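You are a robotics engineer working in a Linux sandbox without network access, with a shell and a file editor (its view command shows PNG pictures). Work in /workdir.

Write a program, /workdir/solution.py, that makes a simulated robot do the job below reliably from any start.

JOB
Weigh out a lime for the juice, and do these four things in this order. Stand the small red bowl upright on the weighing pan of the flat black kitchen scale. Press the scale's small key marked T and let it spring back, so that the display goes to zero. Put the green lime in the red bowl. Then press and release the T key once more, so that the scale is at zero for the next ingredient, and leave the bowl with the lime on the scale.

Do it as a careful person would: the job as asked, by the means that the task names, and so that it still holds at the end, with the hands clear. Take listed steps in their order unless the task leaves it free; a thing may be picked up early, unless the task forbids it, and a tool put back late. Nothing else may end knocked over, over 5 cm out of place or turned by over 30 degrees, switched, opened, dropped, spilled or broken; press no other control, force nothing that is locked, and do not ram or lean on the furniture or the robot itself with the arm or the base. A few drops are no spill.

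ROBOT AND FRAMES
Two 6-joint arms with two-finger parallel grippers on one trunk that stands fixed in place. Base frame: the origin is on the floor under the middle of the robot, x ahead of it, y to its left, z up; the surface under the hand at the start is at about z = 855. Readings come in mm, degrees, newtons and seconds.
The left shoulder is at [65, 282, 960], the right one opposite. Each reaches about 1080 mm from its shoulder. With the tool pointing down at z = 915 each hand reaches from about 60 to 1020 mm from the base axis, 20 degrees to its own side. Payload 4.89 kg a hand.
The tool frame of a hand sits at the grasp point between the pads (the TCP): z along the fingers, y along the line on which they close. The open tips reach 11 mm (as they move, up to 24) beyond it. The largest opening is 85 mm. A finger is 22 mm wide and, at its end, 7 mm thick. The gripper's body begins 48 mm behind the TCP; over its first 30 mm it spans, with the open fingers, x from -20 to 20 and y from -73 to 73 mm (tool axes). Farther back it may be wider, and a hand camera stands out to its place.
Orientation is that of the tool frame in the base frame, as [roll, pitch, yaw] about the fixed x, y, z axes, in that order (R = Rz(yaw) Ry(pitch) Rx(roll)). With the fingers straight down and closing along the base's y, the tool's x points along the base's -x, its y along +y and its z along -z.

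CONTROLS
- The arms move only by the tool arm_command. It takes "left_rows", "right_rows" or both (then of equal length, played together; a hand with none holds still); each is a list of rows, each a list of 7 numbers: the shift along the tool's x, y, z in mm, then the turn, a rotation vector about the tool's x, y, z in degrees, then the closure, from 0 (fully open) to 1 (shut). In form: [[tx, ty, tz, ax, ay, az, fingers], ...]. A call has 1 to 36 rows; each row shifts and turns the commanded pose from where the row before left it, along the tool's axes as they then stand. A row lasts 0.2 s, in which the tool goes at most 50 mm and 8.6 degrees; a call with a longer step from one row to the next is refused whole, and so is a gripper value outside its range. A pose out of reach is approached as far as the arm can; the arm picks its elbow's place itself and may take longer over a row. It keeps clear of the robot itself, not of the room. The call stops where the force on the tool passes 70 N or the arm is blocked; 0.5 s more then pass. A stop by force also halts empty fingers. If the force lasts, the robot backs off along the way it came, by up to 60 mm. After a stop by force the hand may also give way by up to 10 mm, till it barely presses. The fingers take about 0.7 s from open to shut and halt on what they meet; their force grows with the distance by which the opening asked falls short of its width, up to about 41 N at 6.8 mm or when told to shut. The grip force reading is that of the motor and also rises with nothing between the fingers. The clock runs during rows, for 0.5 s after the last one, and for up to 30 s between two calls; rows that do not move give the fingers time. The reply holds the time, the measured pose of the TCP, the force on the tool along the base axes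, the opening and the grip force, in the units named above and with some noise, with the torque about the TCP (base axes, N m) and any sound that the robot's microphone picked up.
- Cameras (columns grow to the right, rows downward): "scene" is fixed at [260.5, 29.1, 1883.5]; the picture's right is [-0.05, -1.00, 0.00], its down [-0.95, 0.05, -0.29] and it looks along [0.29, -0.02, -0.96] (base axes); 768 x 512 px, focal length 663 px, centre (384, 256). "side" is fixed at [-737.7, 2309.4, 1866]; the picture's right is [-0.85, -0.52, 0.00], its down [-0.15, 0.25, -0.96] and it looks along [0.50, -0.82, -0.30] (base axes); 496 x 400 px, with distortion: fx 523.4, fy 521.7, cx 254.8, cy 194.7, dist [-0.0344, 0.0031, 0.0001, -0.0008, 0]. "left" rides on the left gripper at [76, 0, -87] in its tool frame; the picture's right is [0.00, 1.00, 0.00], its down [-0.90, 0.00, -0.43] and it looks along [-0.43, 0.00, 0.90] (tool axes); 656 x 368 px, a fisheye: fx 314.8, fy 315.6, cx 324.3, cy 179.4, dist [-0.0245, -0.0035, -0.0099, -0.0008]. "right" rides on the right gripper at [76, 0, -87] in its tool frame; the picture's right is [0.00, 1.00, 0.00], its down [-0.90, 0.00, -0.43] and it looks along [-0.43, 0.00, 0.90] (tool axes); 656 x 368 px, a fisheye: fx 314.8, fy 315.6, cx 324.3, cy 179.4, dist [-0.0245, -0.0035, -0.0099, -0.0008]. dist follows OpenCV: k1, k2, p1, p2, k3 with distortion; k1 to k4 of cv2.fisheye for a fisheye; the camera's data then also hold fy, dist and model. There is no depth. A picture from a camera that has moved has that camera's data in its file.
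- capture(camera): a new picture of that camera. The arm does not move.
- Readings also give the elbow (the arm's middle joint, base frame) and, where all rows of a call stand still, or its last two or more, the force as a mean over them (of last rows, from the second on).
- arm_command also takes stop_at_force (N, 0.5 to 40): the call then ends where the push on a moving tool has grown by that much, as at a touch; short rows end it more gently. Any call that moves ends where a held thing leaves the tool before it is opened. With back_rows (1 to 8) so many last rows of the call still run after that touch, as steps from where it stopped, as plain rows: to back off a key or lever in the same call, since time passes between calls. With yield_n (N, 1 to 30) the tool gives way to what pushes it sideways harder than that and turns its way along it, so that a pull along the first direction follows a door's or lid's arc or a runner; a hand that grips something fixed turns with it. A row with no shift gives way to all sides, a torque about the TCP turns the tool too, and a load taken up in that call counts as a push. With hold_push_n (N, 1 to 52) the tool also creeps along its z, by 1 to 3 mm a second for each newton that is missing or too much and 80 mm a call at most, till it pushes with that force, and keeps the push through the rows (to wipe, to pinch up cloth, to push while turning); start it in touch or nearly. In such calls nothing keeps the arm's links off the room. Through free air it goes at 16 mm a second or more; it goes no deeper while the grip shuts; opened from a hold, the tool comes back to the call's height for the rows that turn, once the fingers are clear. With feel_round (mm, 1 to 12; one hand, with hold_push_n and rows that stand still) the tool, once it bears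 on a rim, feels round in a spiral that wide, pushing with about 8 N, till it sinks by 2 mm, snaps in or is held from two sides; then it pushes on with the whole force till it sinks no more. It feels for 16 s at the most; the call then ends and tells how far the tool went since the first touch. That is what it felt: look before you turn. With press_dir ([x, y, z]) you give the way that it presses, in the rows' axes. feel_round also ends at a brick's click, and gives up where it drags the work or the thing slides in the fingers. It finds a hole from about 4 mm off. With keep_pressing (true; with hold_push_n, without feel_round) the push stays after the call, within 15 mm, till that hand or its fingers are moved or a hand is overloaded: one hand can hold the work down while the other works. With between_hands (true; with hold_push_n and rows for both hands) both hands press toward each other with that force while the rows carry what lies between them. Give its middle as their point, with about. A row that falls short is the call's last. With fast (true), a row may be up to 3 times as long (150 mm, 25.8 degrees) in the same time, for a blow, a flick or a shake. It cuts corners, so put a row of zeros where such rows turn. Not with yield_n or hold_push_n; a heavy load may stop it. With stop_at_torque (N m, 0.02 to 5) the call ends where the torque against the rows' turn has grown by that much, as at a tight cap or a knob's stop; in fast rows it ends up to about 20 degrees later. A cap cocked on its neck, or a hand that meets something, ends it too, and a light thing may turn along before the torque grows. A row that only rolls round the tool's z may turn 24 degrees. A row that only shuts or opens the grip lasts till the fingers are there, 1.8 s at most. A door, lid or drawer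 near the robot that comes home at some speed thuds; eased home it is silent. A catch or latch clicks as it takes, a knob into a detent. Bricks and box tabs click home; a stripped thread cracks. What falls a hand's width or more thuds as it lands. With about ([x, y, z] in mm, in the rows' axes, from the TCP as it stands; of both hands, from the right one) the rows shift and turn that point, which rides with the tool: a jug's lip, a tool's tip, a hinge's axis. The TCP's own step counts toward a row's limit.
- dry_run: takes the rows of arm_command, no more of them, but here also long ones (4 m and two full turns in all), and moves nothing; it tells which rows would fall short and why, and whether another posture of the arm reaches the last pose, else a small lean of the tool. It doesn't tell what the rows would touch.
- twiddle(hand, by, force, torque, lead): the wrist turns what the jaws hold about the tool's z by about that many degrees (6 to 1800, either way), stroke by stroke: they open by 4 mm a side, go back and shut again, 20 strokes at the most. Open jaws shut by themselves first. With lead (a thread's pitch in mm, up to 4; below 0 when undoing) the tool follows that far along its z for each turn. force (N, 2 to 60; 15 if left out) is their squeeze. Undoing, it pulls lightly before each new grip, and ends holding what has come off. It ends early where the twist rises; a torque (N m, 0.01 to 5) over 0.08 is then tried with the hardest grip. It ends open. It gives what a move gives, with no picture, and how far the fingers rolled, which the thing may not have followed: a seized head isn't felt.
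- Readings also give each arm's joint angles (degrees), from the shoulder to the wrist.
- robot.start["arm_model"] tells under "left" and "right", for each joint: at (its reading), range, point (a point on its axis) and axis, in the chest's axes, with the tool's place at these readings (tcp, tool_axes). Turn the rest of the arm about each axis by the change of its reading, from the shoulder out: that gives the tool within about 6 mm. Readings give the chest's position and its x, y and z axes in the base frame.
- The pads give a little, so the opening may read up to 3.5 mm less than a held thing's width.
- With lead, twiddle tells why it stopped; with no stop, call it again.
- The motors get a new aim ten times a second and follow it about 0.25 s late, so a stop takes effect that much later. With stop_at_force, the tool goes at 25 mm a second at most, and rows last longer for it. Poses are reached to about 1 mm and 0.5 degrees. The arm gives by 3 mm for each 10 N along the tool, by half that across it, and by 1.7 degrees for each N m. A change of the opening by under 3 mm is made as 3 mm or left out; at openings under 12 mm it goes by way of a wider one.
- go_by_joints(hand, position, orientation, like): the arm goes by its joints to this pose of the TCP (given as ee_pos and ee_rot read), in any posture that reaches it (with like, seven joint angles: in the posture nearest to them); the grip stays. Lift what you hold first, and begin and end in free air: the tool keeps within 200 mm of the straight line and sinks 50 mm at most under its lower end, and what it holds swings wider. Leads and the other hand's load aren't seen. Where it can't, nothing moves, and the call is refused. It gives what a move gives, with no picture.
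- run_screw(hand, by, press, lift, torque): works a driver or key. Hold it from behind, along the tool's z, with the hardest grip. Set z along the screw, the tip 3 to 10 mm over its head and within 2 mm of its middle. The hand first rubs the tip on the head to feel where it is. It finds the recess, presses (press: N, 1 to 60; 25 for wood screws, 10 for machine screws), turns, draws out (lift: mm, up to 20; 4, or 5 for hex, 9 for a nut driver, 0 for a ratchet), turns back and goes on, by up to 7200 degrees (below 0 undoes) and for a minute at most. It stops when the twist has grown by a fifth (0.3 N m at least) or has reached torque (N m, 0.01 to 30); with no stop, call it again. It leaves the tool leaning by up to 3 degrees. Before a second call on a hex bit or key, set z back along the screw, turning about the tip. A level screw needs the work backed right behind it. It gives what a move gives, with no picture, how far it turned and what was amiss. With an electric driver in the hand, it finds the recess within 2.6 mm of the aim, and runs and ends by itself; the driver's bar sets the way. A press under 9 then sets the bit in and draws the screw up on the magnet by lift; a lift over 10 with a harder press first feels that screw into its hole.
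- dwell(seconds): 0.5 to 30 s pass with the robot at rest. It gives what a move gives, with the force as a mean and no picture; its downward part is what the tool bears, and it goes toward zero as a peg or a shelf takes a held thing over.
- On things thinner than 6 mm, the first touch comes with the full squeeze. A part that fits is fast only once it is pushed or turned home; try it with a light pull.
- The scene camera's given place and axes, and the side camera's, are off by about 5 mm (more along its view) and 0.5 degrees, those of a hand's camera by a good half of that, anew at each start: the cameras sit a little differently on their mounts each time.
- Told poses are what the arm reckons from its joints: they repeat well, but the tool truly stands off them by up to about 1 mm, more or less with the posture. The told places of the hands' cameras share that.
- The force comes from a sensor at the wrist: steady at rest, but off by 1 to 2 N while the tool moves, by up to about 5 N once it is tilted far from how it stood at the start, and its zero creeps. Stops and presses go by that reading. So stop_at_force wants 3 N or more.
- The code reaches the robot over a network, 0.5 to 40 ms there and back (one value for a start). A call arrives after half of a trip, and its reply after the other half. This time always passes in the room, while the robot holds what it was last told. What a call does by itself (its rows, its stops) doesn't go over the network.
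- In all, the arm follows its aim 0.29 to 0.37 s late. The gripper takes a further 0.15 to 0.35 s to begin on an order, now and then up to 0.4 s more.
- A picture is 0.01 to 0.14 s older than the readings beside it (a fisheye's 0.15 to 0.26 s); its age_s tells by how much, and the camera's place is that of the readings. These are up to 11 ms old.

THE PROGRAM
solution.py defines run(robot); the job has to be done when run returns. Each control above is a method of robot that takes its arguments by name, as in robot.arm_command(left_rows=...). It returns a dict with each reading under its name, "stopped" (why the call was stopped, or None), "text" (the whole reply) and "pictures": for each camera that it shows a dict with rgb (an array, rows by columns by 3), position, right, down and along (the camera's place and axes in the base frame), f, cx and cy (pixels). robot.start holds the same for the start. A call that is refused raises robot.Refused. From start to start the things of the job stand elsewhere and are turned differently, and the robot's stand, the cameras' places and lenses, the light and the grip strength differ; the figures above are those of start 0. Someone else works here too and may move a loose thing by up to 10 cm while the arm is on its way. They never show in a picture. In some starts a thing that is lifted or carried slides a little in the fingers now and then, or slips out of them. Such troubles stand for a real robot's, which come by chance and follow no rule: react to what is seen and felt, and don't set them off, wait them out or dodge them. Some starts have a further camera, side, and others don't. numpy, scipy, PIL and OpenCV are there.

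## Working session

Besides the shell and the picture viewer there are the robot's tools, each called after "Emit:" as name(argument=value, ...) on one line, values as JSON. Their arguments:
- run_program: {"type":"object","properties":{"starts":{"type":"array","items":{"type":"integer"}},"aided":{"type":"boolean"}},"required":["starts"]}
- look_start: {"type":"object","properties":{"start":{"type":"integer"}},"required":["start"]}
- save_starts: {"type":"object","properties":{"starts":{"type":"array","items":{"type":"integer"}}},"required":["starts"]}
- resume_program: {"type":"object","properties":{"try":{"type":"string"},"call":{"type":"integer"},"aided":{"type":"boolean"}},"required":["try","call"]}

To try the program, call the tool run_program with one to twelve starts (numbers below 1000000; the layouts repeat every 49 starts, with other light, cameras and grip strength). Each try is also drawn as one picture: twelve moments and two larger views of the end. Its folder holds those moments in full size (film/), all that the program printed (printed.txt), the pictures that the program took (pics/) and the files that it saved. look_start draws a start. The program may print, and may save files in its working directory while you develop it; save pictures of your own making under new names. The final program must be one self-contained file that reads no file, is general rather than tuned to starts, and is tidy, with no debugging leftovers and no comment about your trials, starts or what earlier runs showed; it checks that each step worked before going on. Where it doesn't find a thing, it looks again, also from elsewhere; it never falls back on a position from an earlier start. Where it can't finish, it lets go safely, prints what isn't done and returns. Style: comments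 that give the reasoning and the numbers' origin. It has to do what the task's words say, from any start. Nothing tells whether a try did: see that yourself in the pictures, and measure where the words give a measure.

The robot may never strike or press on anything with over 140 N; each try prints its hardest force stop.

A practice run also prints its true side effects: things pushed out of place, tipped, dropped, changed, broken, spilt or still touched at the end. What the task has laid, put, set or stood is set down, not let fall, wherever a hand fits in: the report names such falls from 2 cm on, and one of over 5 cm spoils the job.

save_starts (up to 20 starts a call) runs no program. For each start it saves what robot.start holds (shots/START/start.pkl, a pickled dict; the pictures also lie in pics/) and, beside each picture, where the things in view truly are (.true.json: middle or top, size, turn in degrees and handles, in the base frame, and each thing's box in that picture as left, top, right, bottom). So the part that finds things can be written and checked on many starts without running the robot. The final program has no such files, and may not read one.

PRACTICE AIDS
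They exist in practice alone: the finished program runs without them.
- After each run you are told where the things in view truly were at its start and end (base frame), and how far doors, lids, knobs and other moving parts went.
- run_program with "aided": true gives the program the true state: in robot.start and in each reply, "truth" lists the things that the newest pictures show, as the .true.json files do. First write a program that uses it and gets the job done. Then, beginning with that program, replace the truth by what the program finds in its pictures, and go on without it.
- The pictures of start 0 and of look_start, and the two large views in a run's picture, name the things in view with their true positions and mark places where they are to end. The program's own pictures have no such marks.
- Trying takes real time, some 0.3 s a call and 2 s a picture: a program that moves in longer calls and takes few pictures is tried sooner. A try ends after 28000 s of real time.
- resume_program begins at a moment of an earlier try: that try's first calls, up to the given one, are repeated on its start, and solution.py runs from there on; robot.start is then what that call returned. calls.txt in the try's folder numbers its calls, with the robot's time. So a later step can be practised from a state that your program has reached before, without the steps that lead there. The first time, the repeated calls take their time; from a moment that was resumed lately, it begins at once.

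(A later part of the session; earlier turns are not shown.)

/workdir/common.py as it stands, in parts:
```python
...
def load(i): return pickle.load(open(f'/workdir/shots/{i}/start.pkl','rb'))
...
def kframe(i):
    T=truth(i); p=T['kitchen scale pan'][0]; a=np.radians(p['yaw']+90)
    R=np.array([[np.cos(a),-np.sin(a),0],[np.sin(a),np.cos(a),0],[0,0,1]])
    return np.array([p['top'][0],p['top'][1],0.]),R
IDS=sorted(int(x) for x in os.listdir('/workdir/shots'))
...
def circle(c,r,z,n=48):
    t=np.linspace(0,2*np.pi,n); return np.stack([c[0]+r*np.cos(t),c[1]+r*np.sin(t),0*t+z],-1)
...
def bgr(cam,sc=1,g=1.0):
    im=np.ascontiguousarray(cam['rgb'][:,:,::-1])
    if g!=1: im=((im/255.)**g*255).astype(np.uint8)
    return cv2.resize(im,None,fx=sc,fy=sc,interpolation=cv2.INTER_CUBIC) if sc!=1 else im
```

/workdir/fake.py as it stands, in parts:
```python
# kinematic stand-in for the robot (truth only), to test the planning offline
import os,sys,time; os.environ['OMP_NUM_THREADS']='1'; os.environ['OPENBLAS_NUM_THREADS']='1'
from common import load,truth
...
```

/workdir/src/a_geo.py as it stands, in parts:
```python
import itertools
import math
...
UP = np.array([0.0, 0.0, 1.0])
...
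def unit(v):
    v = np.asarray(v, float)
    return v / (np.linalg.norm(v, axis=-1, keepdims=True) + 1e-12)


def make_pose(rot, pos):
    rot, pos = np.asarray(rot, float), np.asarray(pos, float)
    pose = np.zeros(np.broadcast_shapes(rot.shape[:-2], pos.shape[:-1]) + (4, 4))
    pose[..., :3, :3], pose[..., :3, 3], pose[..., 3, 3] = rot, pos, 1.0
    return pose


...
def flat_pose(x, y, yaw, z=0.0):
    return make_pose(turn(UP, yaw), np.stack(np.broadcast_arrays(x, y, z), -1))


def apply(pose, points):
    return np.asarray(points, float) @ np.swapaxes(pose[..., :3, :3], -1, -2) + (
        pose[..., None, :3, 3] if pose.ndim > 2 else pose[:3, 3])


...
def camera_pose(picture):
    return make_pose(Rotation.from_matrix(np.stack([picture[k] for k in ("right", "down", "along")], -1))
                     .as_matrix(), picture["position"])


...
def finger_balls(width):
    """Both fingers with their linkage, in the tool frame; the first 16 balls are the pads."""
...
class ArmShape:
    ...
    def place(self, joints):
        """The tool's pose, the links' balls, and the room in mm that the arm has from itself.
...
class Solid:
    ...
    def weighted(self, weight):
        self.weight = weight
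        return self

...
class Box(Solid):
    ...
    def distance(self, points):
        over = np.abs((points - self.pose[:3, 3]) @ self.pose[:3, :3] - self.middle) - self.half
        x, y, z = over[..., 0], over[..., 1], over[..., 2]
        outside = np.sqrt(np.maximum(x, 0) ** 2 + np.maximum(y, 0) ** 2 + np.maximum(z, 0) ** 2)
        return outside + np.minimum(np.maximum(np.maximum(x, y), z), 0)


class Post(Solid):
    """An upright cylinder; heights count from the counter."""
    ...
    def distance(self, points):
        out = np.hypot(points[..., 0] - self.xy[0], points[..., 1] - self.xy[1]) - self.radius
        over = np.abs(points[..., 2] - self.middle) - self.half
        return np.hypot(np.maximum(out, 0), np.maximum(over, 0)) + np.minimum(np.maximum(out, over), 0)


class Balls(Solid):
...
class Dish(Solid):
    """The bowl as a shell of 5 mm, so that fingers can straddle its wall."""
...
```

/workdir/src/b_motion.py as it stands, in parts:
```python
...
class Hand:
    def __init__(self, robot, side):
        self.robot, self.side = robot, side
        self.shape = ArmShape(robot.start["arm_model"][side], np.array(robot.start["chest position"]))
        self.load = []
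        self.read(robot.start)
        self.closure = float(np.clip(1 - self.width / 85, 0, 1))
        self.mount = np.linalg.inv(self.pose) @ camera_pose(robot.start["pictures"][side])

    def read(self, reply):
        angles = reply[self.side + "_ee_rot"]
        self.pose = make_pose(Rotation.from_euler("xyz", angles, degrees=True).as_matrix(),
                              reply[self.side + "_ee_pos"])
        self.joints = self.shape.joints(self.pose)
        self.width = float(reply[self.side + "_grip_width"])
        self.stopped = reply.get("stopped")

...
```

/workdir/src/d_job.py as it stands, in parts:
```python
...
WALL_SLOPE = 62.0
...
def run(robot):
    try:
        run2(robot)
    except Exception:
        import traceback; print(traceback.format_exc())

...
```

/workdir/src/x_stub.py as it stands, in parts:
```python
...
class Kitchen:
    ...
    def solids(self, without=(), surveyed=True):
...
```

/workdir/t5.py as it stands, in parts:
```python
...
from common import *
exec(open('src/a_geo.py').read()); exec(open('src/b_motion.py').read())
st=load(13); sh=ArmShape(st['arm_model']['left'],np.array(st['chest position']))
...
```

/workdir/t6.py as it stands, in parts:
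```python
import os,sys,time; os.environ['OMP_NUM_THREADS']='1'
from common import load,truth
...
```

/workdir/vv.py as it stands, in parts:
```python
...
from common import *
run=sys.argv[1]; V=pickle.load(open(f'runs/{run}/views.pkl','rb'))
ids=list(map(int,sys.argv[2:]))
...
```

Emit:
run_program(starts=[0], aided=true)

```text
start 0: the program ran to its end; ended at 659 s after 384 calls; force stops 0; side effects: none; picture: runs/015_start0/film.png
truly, at the start (base frame, mm): dip bowl middle [825.0, 370.0, 871.0], turned -90.0 degrees; kitchen scale pan top [648.0, -280.0, 873.0], turned -90.0 degrees; kitchen scale tare button middle [544.0, -335.0, 874.0], slid to -0.0 (shut 0.0, open 2.0); lime middle [627.0, -156.0, 876.0], turned 177.0 degrees; blender lid middle [715.0, 165.0, 1244.0], turned -70.0 degrees; blender jar middle [723.0, 143.0, 1126.0], turned -70.0 degrees; wooden turner middle [721.0, 440.0, 1012.0], turned -90.0 degrees; wooden spoon middle [731.0, 422.0, 1000.0], turned -85.0 degrees; wooden spoon middle [708.0, 457.0, 1016.0], turned -90.0 degrees; mug middle [700.0, 251.0, 1389.0], turned -125.0 degrees; mug middle [693.0, 360.0, 1391.0], turned -115.0 degrees; blender dial middle [618.0, 148.0, 930.0], turned to 0.0 degrees (shut 0.0, open 90.0); blender base middle [715.0, 165.0, 947.0], turned -80.0 degrees; utensil holder middle [722.0, 440.0, 940.0], turned -90.0 degrees; carrot piece middle [546.0, -100.0, 870.0], turned -90.0 degrees; kitchen scale middle [630.0, -280.0, 864.0], turned -90.0 degrees
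truly, at the end (base frame, mm): dip bowl middle [617.0, 304.0, 871.0], turned -84.0 degrees; kitchen scale pan top [648.0, -280.0, 873.0], turned -90.0 degrees; kitchen scale tare button middle [544.0, -335.0, 874.0], slid to -0.0 (shut 0.0, open 2.0); lime middle [627.0, -156.0, 876.0], turned 177.0 degrees; utensil holder middle [722.0, 440.0, 940.0], turned -90.0 degrees; juicer dial middle [702.0, 521.0, 925.0], turned to 0.0 degrees (shut 0.0, open 60.0); wooden spoon middle [731.0, 422.0, 1000.0], turned -84.0 degrees; wooden spoon middle [708.0, 457.0, 1016.0], turned -89.0 degrees; wooden turner middle [721.0, 440.0, 1012.0], turned -90.0 degrees; blender dial middle [618.0, 148.0, 930.0], turned to 0.0 degrees (shut 0.0, open 90.0); blender base middle [715.0, 165.0, 947.0], turned -80.0 degrees; pastry brush middle [840.0, 285.0, 915.0], turned -90.0 degrees; juicer middle [729.0, 617.0, 1015.0], turned -70.0 degrees; jam cabinet door middle [632.0, -573.0, 1308.0], turned to 0.0 degrees (shut 0.0, open 92.0); blender jar middle [723.0, 143.0, 1126.0], turned -70.0 degrees; evaporated milk tin middle [694.0, -514.0, 905.0], turned -80.0 degrees
truly, parts that move: kitchen scale tare button slides from 0 (shut) to 2 (open) mm: -0 at the start, -0 to -0 on the way, -0 at the end; blender dial turns from 0 (shut) to 90 (open) degrees: 0 at the start, 0 to 0 on the way, 0 at the end; juicer dial turns from 0 (shut) to 60 (open) degrees: 0 at the start, 0 to 0 on the way, 0 at the end; jam cabinet door turns from 0 (shut) to 92 (open) degrees: 0 at the start, 0 to 0 on the way, 0 at the end
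```

```bash
cd /workdir; grep RES runs/015_start0/log.txt | cut -c1-130
```

```text
RES 62 0 8 22 off -1 gap 7.5 rel 34 pre [0. 0. 0.] w 6.1 6.1 err [-2.  1.  1.] tilt 1 0
RES 62 30 8 22 off -1 gap 7.3 rel 11 pre [0. 0. 0.] w 5.1 5.1 err [-1. -0.  1.] tilt 4 0
RES 62 45 8 22 off -2 gap 6.9 rel 18 pre [0. 0. 0.] w 4.8 4.8 err [-2. -2.  2.] tilt 4 0
RES 62 55 8 22 off -4 gap 5.0 rel 31 pre [0. 0. 0.] w 7.7 7.7 err [-2.  2.  0.] tilt 4 0
RES 62 30 4 22 off -1 gap 7.2 rel 22 pre [0. 0. 0.] w 2.9 2.9 err [-2.  2.  0.] tilt 3 0
RES 62 45 4 22 off -2 gap 6.7 rel 19 pre [0. 0. 0.] w 3.8 3.8 err [-2.  1.  1.] tilt 4 0
RES 62 0 2 22 off -1 gap 7.8 rel 25 pre [0. 0. 0.] w 4.8 4.8 err [1. 2. 1.] tilt 2 0
RES 55 0 8 22 off -1 gap 7.5 rel 18 pre [0. 0. 0.] w 2.9 2.9 err [-1. -1.  0.] tilt 9 7
RES 55 35 8 22 off -1 gap 6.6 rel 18 pre [0. 0. 0.] w 2.9 2.9 err [-1. -1. -0.] tilt 10 7
RES 55 50 6 22 off -2 gap 6.2 rel 14 pre [0. 0. 0.] w 6.4 6.1 err [-2.  1.  1.] tilt 10 7
RES 48 0 8 24 off -1 gap 8.1 rel 20 pre [0. 0. 0.] w 2.9 2.9 err [-1.  0. -1.] tilt 16 14
RES 48 35 8 24 off -2 gap 6.0 rel 25 pre [0. 0. 0.] w 4.8 4.8 err [-2.  1. -1.] tilt 15 14
RES 48 0 4 22 off -1 gap 7.5 rel 5 pre [0. 0. 0.] w 5.8 5.8 err [-2. -0. -1.] tilt 15 14
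RES 42 0 8 26 off -2 gap 7.3 rel 8 pre [0. 0. 0.] w 4.5 4.5 err [-3. -1. -2.] tilt 21 20
RES 42 35 8 26 off -2 gap 5.2 rel 3 pre [0. 0. 0.] w 6.4 6.4 err [-0.  0. -0.] tilt 24 20
RES 42 0 4 22 off -1 gap 7.2 rel 28 pre [0. 0. 0.] w 5.1 5.1 err [ 1. -0. -3.] tilt 20 20
RES 42 0 12 30 off -5 gap 5.1 rel 16 pre [0. 0. 0.] w 3.2 3.2 err [ 2. -0. -3.] tilt 21 20
RES 36 0 8 28 off -3 gap 6.4 rel 5 pre [0. 0. 0.] w 5.8 5.8 err [ 2. -0. -3.] tilt 27 26
RES 36 0 12 32 off -5 gap 4.8 rel 0 pre [0. 0. 0.] w 6.1 6.1 err [ 3.  1. -4.] tilt 27 26
RES 36 20 10 30 off -4 gap 4.5 rel 18 pre [0. 0. 0.] w 2.9 2.9 err [-1. -2. -2.] tilt 28 26
RES 36 0 4 22 off -1 gap 6.8 rel 1 pre [0. 0. 0.] w 6.1 6.1 err [-1.  0. -1.] tilt 27 26
RES 31 0 8 28 off -2 gap 5.8 rel 2 pre [0. 0. 0.] w 6.1 6.1 err [ 2.  0. -2.] tilt 32 31
RES 31 0 12 32 off -4 gap 3.9 rel 9 pre [0. 0. 0.] w 5.1 5.1 err [ 4. -2. -5.] tilt 31 31
RES 31 20 12 32 off -5 gap 3.0 rel 28 pre [0. 0. 0.] w 5.8 5.8 err [ 3. -1. -1.] tilt 35 31
RES 31 0 15 34 off -6 gap 3.2 rel 21 pre [0. 0. 0.] w 3.5 3.5 err [ 1.  1. -1.] tilt 31 31
RES 31 0 4 22 off -1 gap 6.4 rel 20 pre [0. 0. 0.] w 2.9 2.9 err [ 1.  1. -1.] tilt 33 31
RES 26 0 12 34 off -7 gap 1.9 rel 31 pre [0. 0. 0.] w 0.0 0.0 err [ 13. -16. -46.] tilt 0 36
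RES no way 26 0 16 36
```

```bash
cd /workdir
python3 - <<'E'
import pickle,numpy as np,cv2
from common import *
ims=[]
for r in ('008_start87','008_start96','008_start70','008_start76'):
    V=pickle.load(open(f'runs/{r}/views.pkl','rb'))
    ims.append(np.hstack([bgr(V[i]['pic']) for i in (0,1,2)]))
cv2.imwrite('v/a.png',cv2.resize(np.vstack(ims),None,fx=0.8,fy=0.8,interpolation=cv2.INTER_AREA))
E
```

```text
(no output)
```

View /workdir/v/a.png

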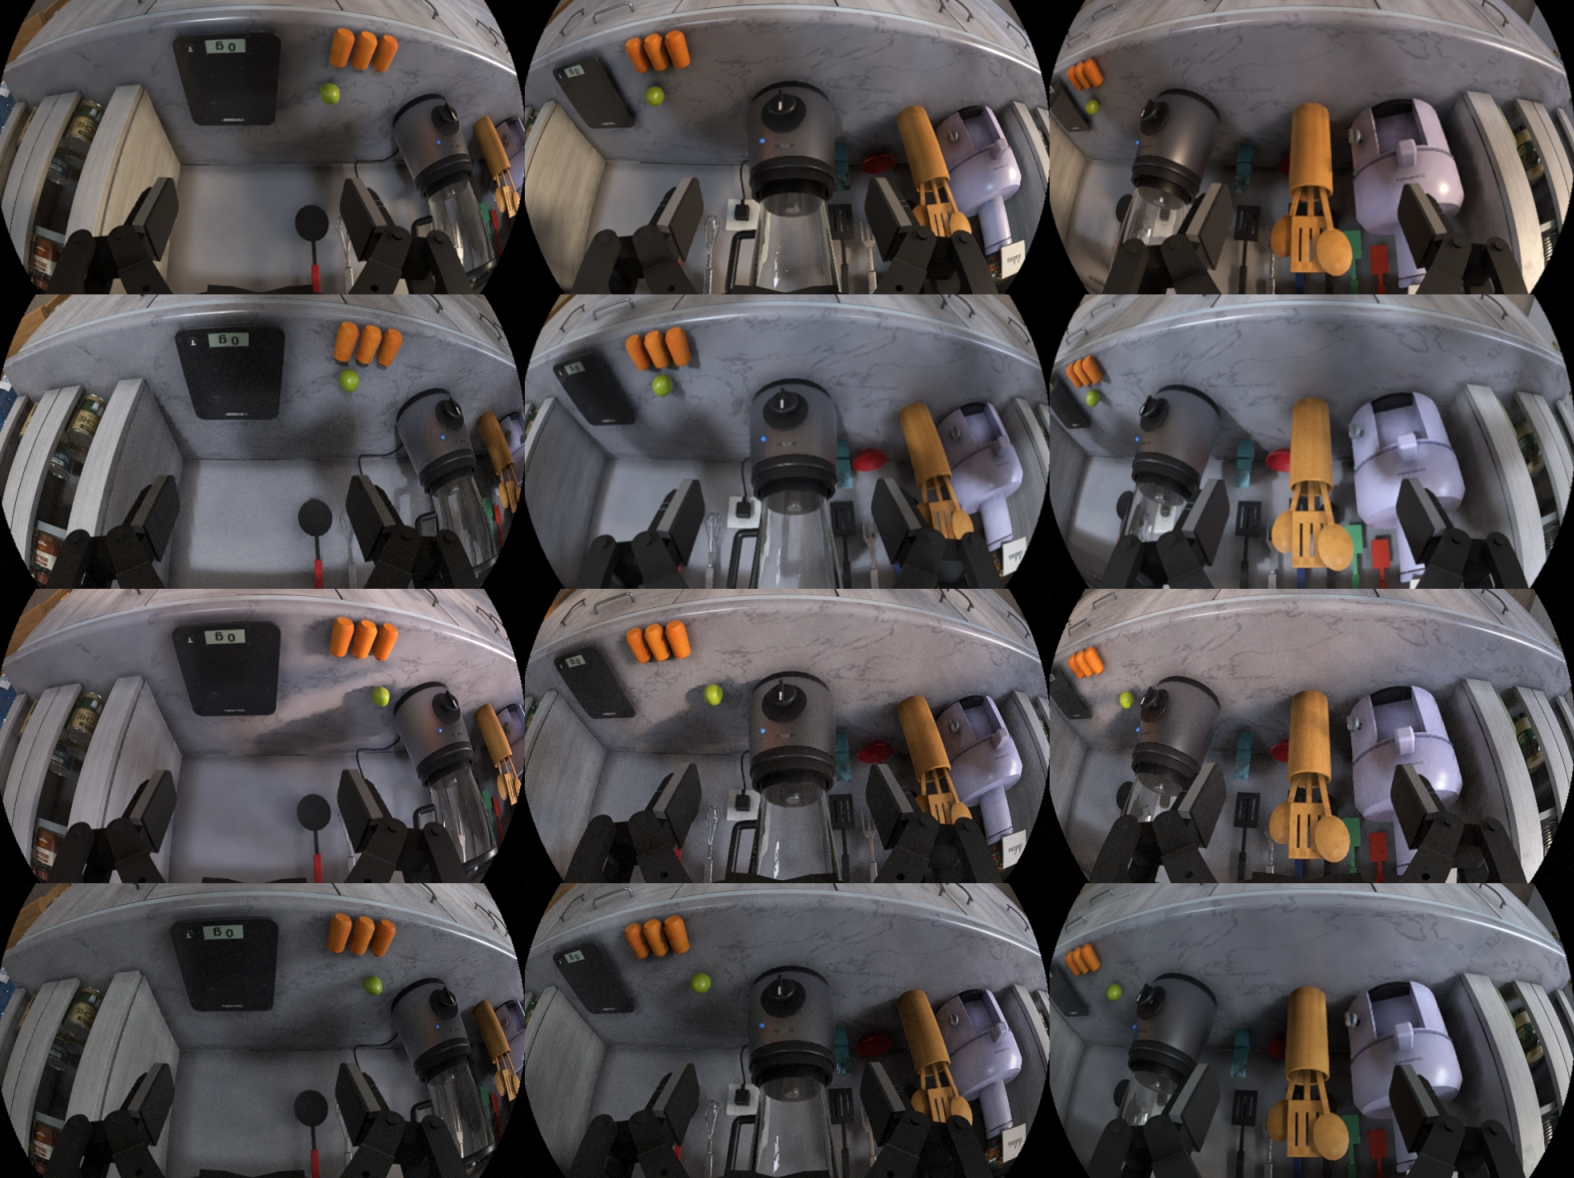

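```bash
cd /workdir; cat > src/c_see.py <<'E'


# ---------------------------------------------------------------------------
# Pictures
# ---------------------------------------------------------------------------

def ramp(value, low, high):
    return np.clip((value - low) / (high - low), 0, 1)


class View:
    """One picture of a hand camera, as maps that tell how well each pixel fits a colour."""

    def __init__(self, picture, hand):
        self.hand, self.lens = hand, {key: picture[key] for key in ("f", "fy", "cx", "cy", "dist")}
        self.told = camera_pose(picture)
        self.rgb = picture["rgb"].astype(np.float32)
        height, width = self.rgb.shape[:2]

        # Of no use are the corners outside the fisheye's circle, and the hand's own fingers.
        rows, columns = np.mgrid[:height, :width]
        blind = (np.hypot(columns - picture["cx"], rows - picture["cy"]) > 0.48 * width).astype(np.uint8)
        balls = finger_balls(np.clip(hand.width, 0, 85))
        centres = apply(hand.pose, balls[:, :3])
        sizes = picture["f"] * (balls[:, 3] + 2) / np.linalg.norm(centres - self.eye, axis=1)
        fingers = np.zeros_like(blind)
        for pixel, size in zip(self.project(centres), sizes):
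            cv2.circle(fingers, tuple(int(value) for value in pixel), int(size), 1, -1)
        blind |= cv2.morphologyEx(fingers, cv2.MORPH_CLOSE, np.ones((13, 13), np.uint8))
        self.maps = {"open": 1 - blind.astype(np.float32)}

        # Ratios of the channels don't change with the light's strength; the greys give its cast.
        log = np.log(cv2.GaussianBlur(self.rgb, (0, 0), 0.9) + 4)
        red, blue, bright = log[..., 0] - log[..., 1], log[..., 2] - log[..., 1], log.max(-1)
        grey = (blind == 0) & (np.hypot(red, blue) < 0.3)
        if grey.sum() > 2000:
            red, blue = red - np.median(red[grey]), blue - np.median(blue[grey])
        dark = (np.percentile(bright[blind == 0], 65) - bright) / 0.6
        self.maps.update(
            red=ramp(red + np.minimum(blue, 0), 0.25, 1.0),
            green=ramp(-blue, 0.15, 0.5) * ramp(-red, -0.25, -0.1),
            orange=ramp(-blue, 0.15, 0.5) * ramp(red, 0.1, 0.28),
            teal=ramp(-red, 0.1, 0.35) * ramp(blue, -0.25, -0.12),
            lilac=ramp(np.minimum(blue, 2.5 * red + 0.05), 0.04, 0.14) * ramp(-dark, -1.3, -0.6) * ramp(-red, -0.4, -0.25),
            dark=dark, bright=-dark)

    @property
    def pose(self):
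        return self.told @ self.hand.camera_fix

    @property
    def eye(self):
        return self.pose[:3, 3]

    def project(self, points):
        x, y, z = np.moveaxis((points - self.eye) @ self.pose[:3, :3], -1, 0)
        across = np.hypot(x, y) + 1e-9
        # The lens polynomial turns back on itself far outside the picture.
        angle = np.minimum(np.arctan2(across, z), 1.3)
        bent = angle * np.polyval([*self.lens["dist"][::-1], 1], angle ** 2) / across
        return np.stack([self.lens["cx"] + self.lens["f"] * x * bent, self.lens["cy"] + self.lens["fy"] * y * bent], -1)

    def sample(self, points, *names):
        """The values of some maps where the points appear; 0 outside the picture."""
        pixels = np.moveaxis(self.project(points)[..., ::-1], -1, 0)
        return [ndimage.map_coordinates(self.maps[name], pixels, order=1) for name in names]

    def outline(self, corners, count):
        """Points spread along the outline of a convex body, and the outward direction across the sight."""
        rays = corners - self.eye
        ahead = unit(rays.mean(0))
        right = unit(np.cross(ahead, self.pose[:3, 1] + 0.01 * self.pose[:3, 2]))
        flat = rays @ np.stack([right, np.cross(ahead, right)], -1) / np.maximum(rays @ ahead, 1.0)[:, None]
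        hull = cv2.convexHull((1e3 * flat).astype(np.float32), returnPoints=False)[:, 0]
        hull = np.append(hull, hull[0])
        length = np.concatenate([[0], np.cumsum(np.linalg.norm(np.diff(flat[hull], axis=0), axis=1))])
        ticks = (np.arange(count) + 0.5) * length[-1] / count
        points = np.stack([np.interp(ticks, length, column) for column in corners[hull].T], -1)
        along = np.diff(corners[hull], axis=0)[np.searchsorted(length, ticks) - 1]
        normals = unit(np.cross(along, points - self.eye))
        return points, normals * np.sign(((points - corners.mean(0)) * normals).sum(-1, keepdims=True))

    def hidden(self, points, solids):
        """Which points lie behind one of the solids."""
        rays = points[..., None, :] + np.linspace(0.03, 0.85, 24)[:, None] * (self.eye - points)[..., None, :]
        return np.any([(solid.distance(rays) < 2).any(-1) for solid in solids] + [points[..., 2] < 0], 0)


# ---------------------------------------------------------------------------
# What the things look like
# ---------------------------------------------------------------------------

def lathe(*rings, centre=(0, 0)):
    """Corners of a round body with the given (radius, height) rings."""
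    angle = np.radians(np.arange(0, 360, 7.5))
    return np.vstack([np.column_stack([centre[0] + radius * np.cos(angle), centre[1] + radius * np.sin(angle),
                                       np.full(len(angle), height)]) for radius, height in rings])


def slab(xs, ys, rounding, *heights):
    return np.vstack([lathe(*((rounding, height) for height in heights), centre=(x, y))
                      for x in (xs[0] + rounding, xs[1] - rounding) for y in (ys[0] + rounding, ys[1] - rounding)])


# A convex part: its corners, its colour, how many points of its outline are used, and which of
# them count, by the upward share of the outward direction (the rest meet other parts).
Part = collections.namedtuple("Part", "corners colour count rising", defaults=(1.1,))
# A thing: its parts, and points that surely show the first part's colour.
Looks = collections.namedtuple("Looks", "parts core")


def spine(*heights):
    return np.array([(0, 0, height) for height in heights], float)


# Sizes in mm, from the foot's middle. The scale's origin is the middle of its pan, with x
# pointing away from the display.
LOOKS = {
    "scale": Looks([Part(slab((-126, 87), (-82, 82), 12, 4, 18), "dark", 40),
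                    Part(slab((-116, -92), (-30, 30), 0.5, 18.3), "bright", 28)], lathe((55, 18))[::6]),
    "bowl": Looks([Part(lathe((24, 0), (41, 14), (50, 31)), "red", 48)], lathe((24, 18))[::8]),
    "lime": Looks([Part(lathe(*((19.5 * math.sin(a), 21 - 21 * math.cos(a)) for a in np.linspace(0.2, 2.94, 9))),
                        "green", 28)], lathe((7, 21))[::12]),
    "holder": Looks([Part(lathe((37, 0), (37, 170)), "orange", 48, 0.25)], spine(10, 50, 90, 130, 160)),
    "brush": Looks([Part(lathe((17, 0), (17, 120)), "teal", 36)], spine(10, 35, 60, 85, 110)),
    "blender": Looks([Part(lathe((71, 150), (71, 184)), "dark", 40, 0.25),
                      Part(lathe((82, 0), (82, 15)), "dark", 56, -0.1)], spine(40, 90, 130, 150, 165)),
    "juicer": Looks([Part(lathe((98, 15), (103, 170), (90, 240)), "lilac", 56, 0.25)],
                    np.vstack([lathe((50, 70))[::12], lathe((50, 180))[::12]])),
}


def thing_solids(name, pose):
    """The room that a thing takes up, a little more than its outline."""
    xy = pose[:3, 3]
    if name == "scale":
        return [Box(pose, [-128, -85, 0], [92, 85, 19]).weighted(2.0)]
    if name == "bowl":
        return [Dish(pose).weighted(2.5)]
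    if name == "lime":
        return [Balls([xy + 21 * UP], [21]).weighted(1.5)]
    if name == "holder":
        return [Post(xy, 37, 0, 210), Post(xy, 60, 205, 315)]
    if name == "brush":
        return [Post(xy, 22, 0, 120)]
    if name == "blender":
        # Foot, body, jar, dial and handle.
        return [Post(xy, 86, 0, 80), Post(xy, 81, 0, 120), Post(xy, 75, 0, 410),
                Post(apply(pose, [-90, 0, 0]), 27, 45, 105), Post(apply(pose, [16, -98, 0]), 25, 200, 370)]
    return [Post(xy, 103, 0, 430), Post(xy, 118, 50, 95)]


def edges(name, pose, view, screens):
    """For each part: its colour, and the points of its outline that nothing hides, with their directions."""
    for part in LOOKS[name].parts:
        corners = apply(pose, part.corners)
        if np.linalg.norm(corners - view.eye, axis=1).min() < 30 or (corners.mean(0) - view.eye) @ view.pose[:3, 2] < 0:
            continue
        points, normals = view.outline(corners, part.count)
        keep = (normals[:, 2] < part.rising) & ~view.hidden(points, screens)
        yield part.colour, points[keep], normals[keep]


def contrast(name, pose, views, screens, shifts, spread):
    """How clearly the outline shows (up to 1) for each shift of the pose, and how much of it is in sight."""
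    total, seen = np.zeros(len(shifts)), np.zeros(len(shifts))
    for view in views:
        for colour, points, normals in edges(name, pose, view, screens):
            pairs = points + shifts[:, None] + spread * np.array([-1, 1])[:, None, None, None] * normals
            (inner, outer), usable = view.sample(pairs, colour, "open")
            usable = usable.min(0) > 0.9
            total += (np.clip(inner - outer, -1, 1) * usable).sum(-1)
            seen += usable.sum(-1)
    count = sum(part.count for part in LOOKS[name].parts)
    # A few points in sight prove little, however well they fit.
    return total / (seen + 0.15 * count), seen / count


def measure(name, pose, view, screens, reach):
    """Outline points with their directions, and how far out the picture's edge lies from each."""
    found = [np.empty((0, 7))]
    for colour, points, normals in edges(name, pose, view, screens):
        if len(points):
            step = 0.5 * np.linalg.norm(points - view.eye, axis=1).mean() / view.lens["f"]
            ticks = step * np.arange(-int(reach / step) - 8, int(reach / step) + 9)
            values, usable = view.sample(points[:, None] + ticks[:, None] * normals[:, None], colour, "open")
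            # The fall across 2 pixels on either side of each place.
            fall = ndimage.correlate1d(values, np.array([1, 1, 1, 1, 0, -1, -1, -1, -1]) / 4)[:, 5:-5]
            fall *= ndimage.minimum_filter1d(usable, 9)[:, 5:-5] > 0.9
            peak = 1 + np.argmax(fall[:, 1:-1], 1)
            before, top, after = np.take_along_axis(fall, peak[:, None] + [-1, 0, 1], 1).T
            good = (top > 0.3) & (top >= np.maximum(before, after)) & (np.minimum(before, after) > 0)
            offset = ticks[5 + peak] + step * (after - before) / (2 * (2 * top - before - after) + 1e-6)
            found.append(np.column_stack([points, normals, offset])[good])
    return np.vstack(found)
E
sed -i 's/^import itertools/import collections\nimport itertools/' src/a_geo.py
python3 - <<'E'
s=open('/workdir/src/b_motion.py').read()
s=s.replace('''        self.load = []
''','''        self.load = []
        self.camera_fix = np.eye(4)
''')
open('/workdir/src/b_motion.py','w').write(s)
E
cat > pv.py <<'E'
# offline helpers for perception
import os,sys,time,pickle,glob; os.environ['OMP_NUM_THREADS']='1'; os.environ['OPENBLAS_NUM_THREADS']='1'
from common import load,truth,kframe,IDS,bgr
for f in ('a_geo','b_motion','c_see','c_kitchen'):
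    if os.path.exists(f'src/{f}.py'): exec(open(f'src/{f}.py').read())
class H:
    def __init__(s,side): s.side=side; s.camera_fix=np.eye(4); s.load=[]
def start_of(run): return int(run.split('start')[1])
def Kof(n):
    o,R=kframe(n%49); return make_pose(R,o+[0,0,855])
def true_poses(v,K):
    T={t['name']:t for t in v['truth']}
    P={n:K@flat_pose(x,y,a) for n,x,y,a in (('scale',0,0,0),('blender',67,445,10),('holder',73.5,720,0),('brush',192,565,0),('juicer',95,897,0))}
    for n,m in (('bowl','dip bowl'),('lime','lime')):
        if m in T and not (v['held'] and np.linalg.norm(v['tool'][:3,3]-T[m]['centre'])<75): P[n]=flat_pose(*T[m]['centre'][:2],0,T[m]['centre'][2]-(16 if n=='bowl' else 21))
    return P
def views(run):
    hs={s:H(s) for s in ('left','right')}; K=Kof(start_of(run))
    for v in pickle.load(open(f'runs/{run}/views.pkl','rb')):
        h=hs[v['side']]; h.pose=v['tool']; h.width=v['width']
        yield View(v['pic'],h),true_poses(v,K),v
RUNS=['007_start0','007_start2']+[os.path.basename(p) for p in sorted(glob.glob('runs/008_*'))]
def show(view,P,sc=2,g=0.7):
    im=bgr({'rgb':view.rgb.astype(np.uint8)},sc,g); m=cv2.resize(view.maps['open'],None,fx=sc,fy=sc)>0.5
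    im[~m]=im[~m]*0.6+np.array([60,0,0])
    for n,p in P.items():
        scr=[s for o,q in P.items() if o!=n for s in thing_solids(o,q) if o not in('scale',)]
        for col,pts,nr in edges(n,p,view,scr):
            for uv in view.project(pts): cv2.circle(im,tuple(int(x) for x in ((uv+.5)*sc-.5).round()),1,(0,255,0),-1)
        m=measure(n,p,view,scr,6)
        for uv in view.project(m[:,:3]+m[:,3:6]*m[:,6:]): cv2.circle(im,tuple(int(x) for x in ((uv+.5)*sc-.5).round()),1,(255,0,255),-1)
    return im
E
python3 - <<'E'
exec(open('/workdir/pv.py').read())
V=list(views('008_start70'))
cv2.imwrite('v/a.png',np.vstack([show(*V[i][:2]) for i in (2,3)]))
E
```

```text
(no output)
```

View /workdir/v/a.png

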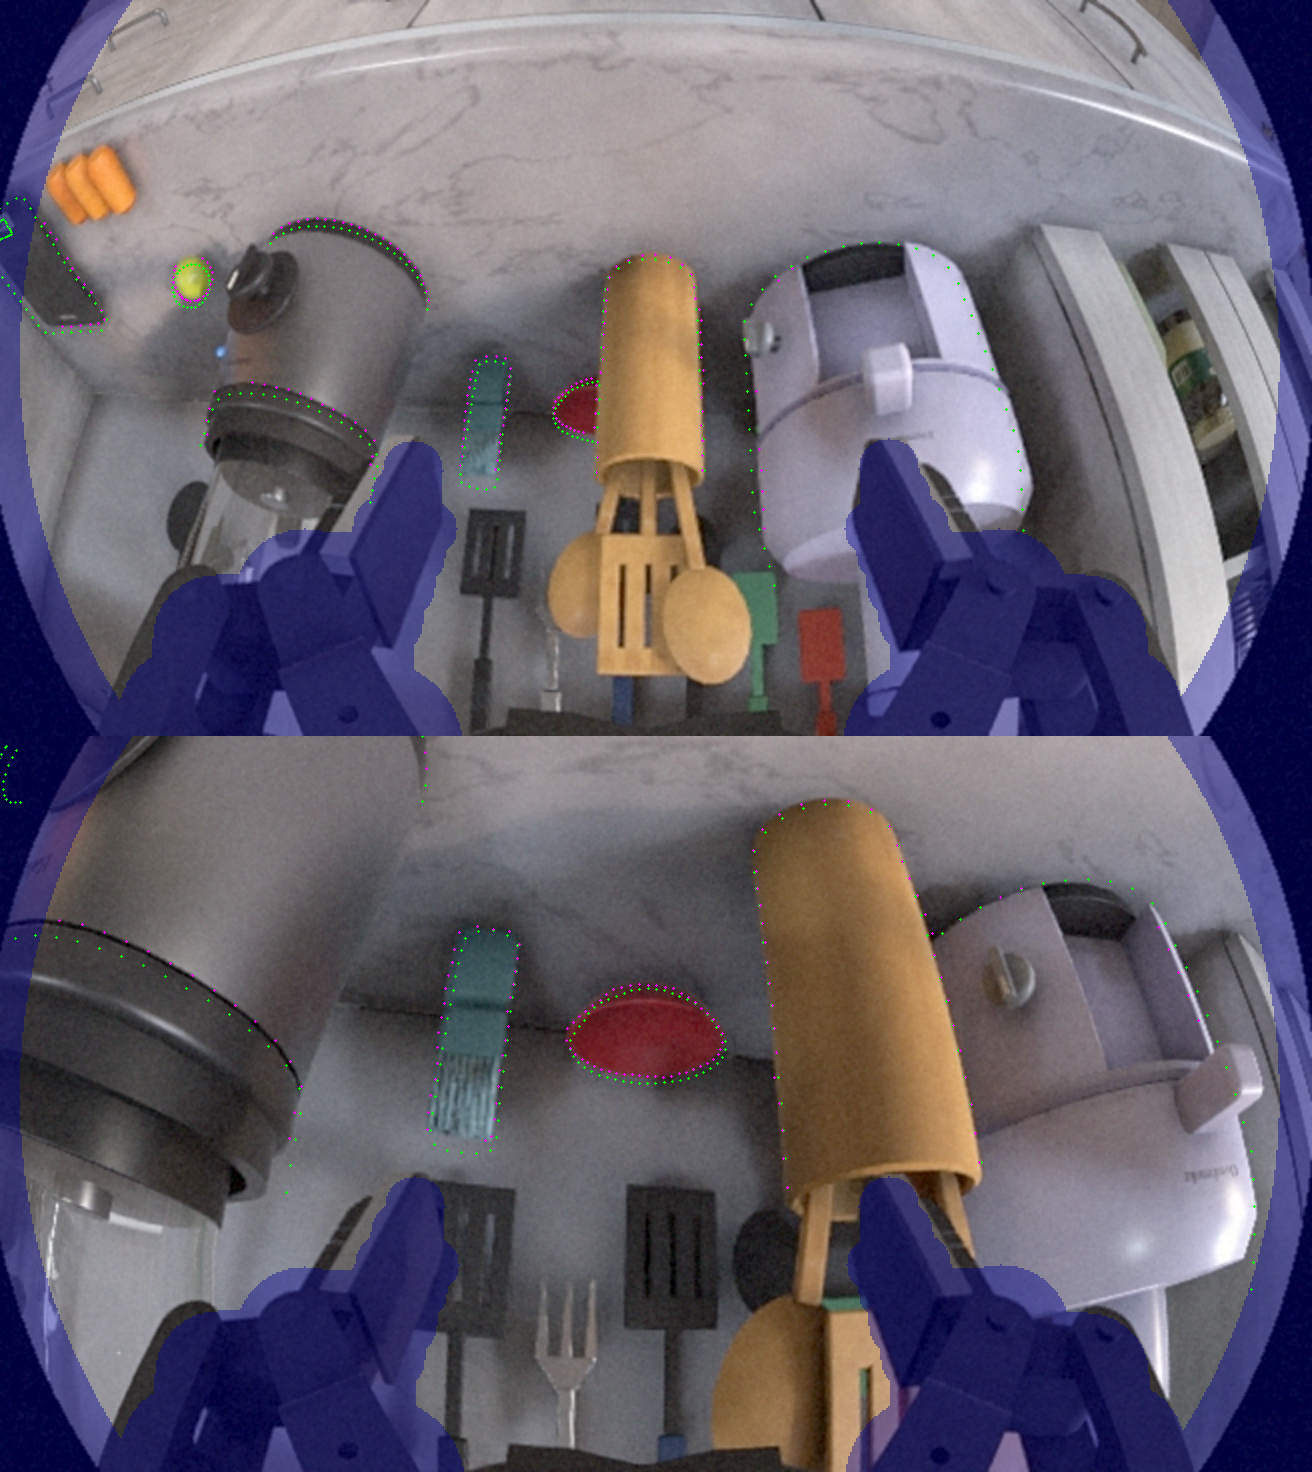

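```bash
cd /workdir && ls && wc -l src/*.py *.py
```

```text
__pycache__
build.sh
common.py
fake.py
lg.sh
log.txt
mont.py
ov.py
ov2.py
pics
pv.py
runs
shots
sim.py
solution.py
src
start0
summ.py
t1.py
t2.py
t3.py
t4.py
t5.py
t6.py
t_ik.py
v
vv.py
   273 src/a_geo.py
   208 src/b_motion.py
   195 src/c_see.py
   428 src/d_job.py
    41 src/x_explore.py
    40 src/x_explore2.py
    36 src/x_pinch.py
    35 src/x_probe.py
    53 src/x_stub.py
    49 common.py
    34 fake.py
    12 mont.py
    13 ov.py
    34 ov2.py
    32 pv.py
    12 sim.py
   996 solution.py
    14 summ.py
    16 t1.py
    34 t2.py
    19 t3.py
    13 t4.py
    17 t5.py
    34 t6.py
     9 t_ik.py
     8 vv.py
  2655 total
```

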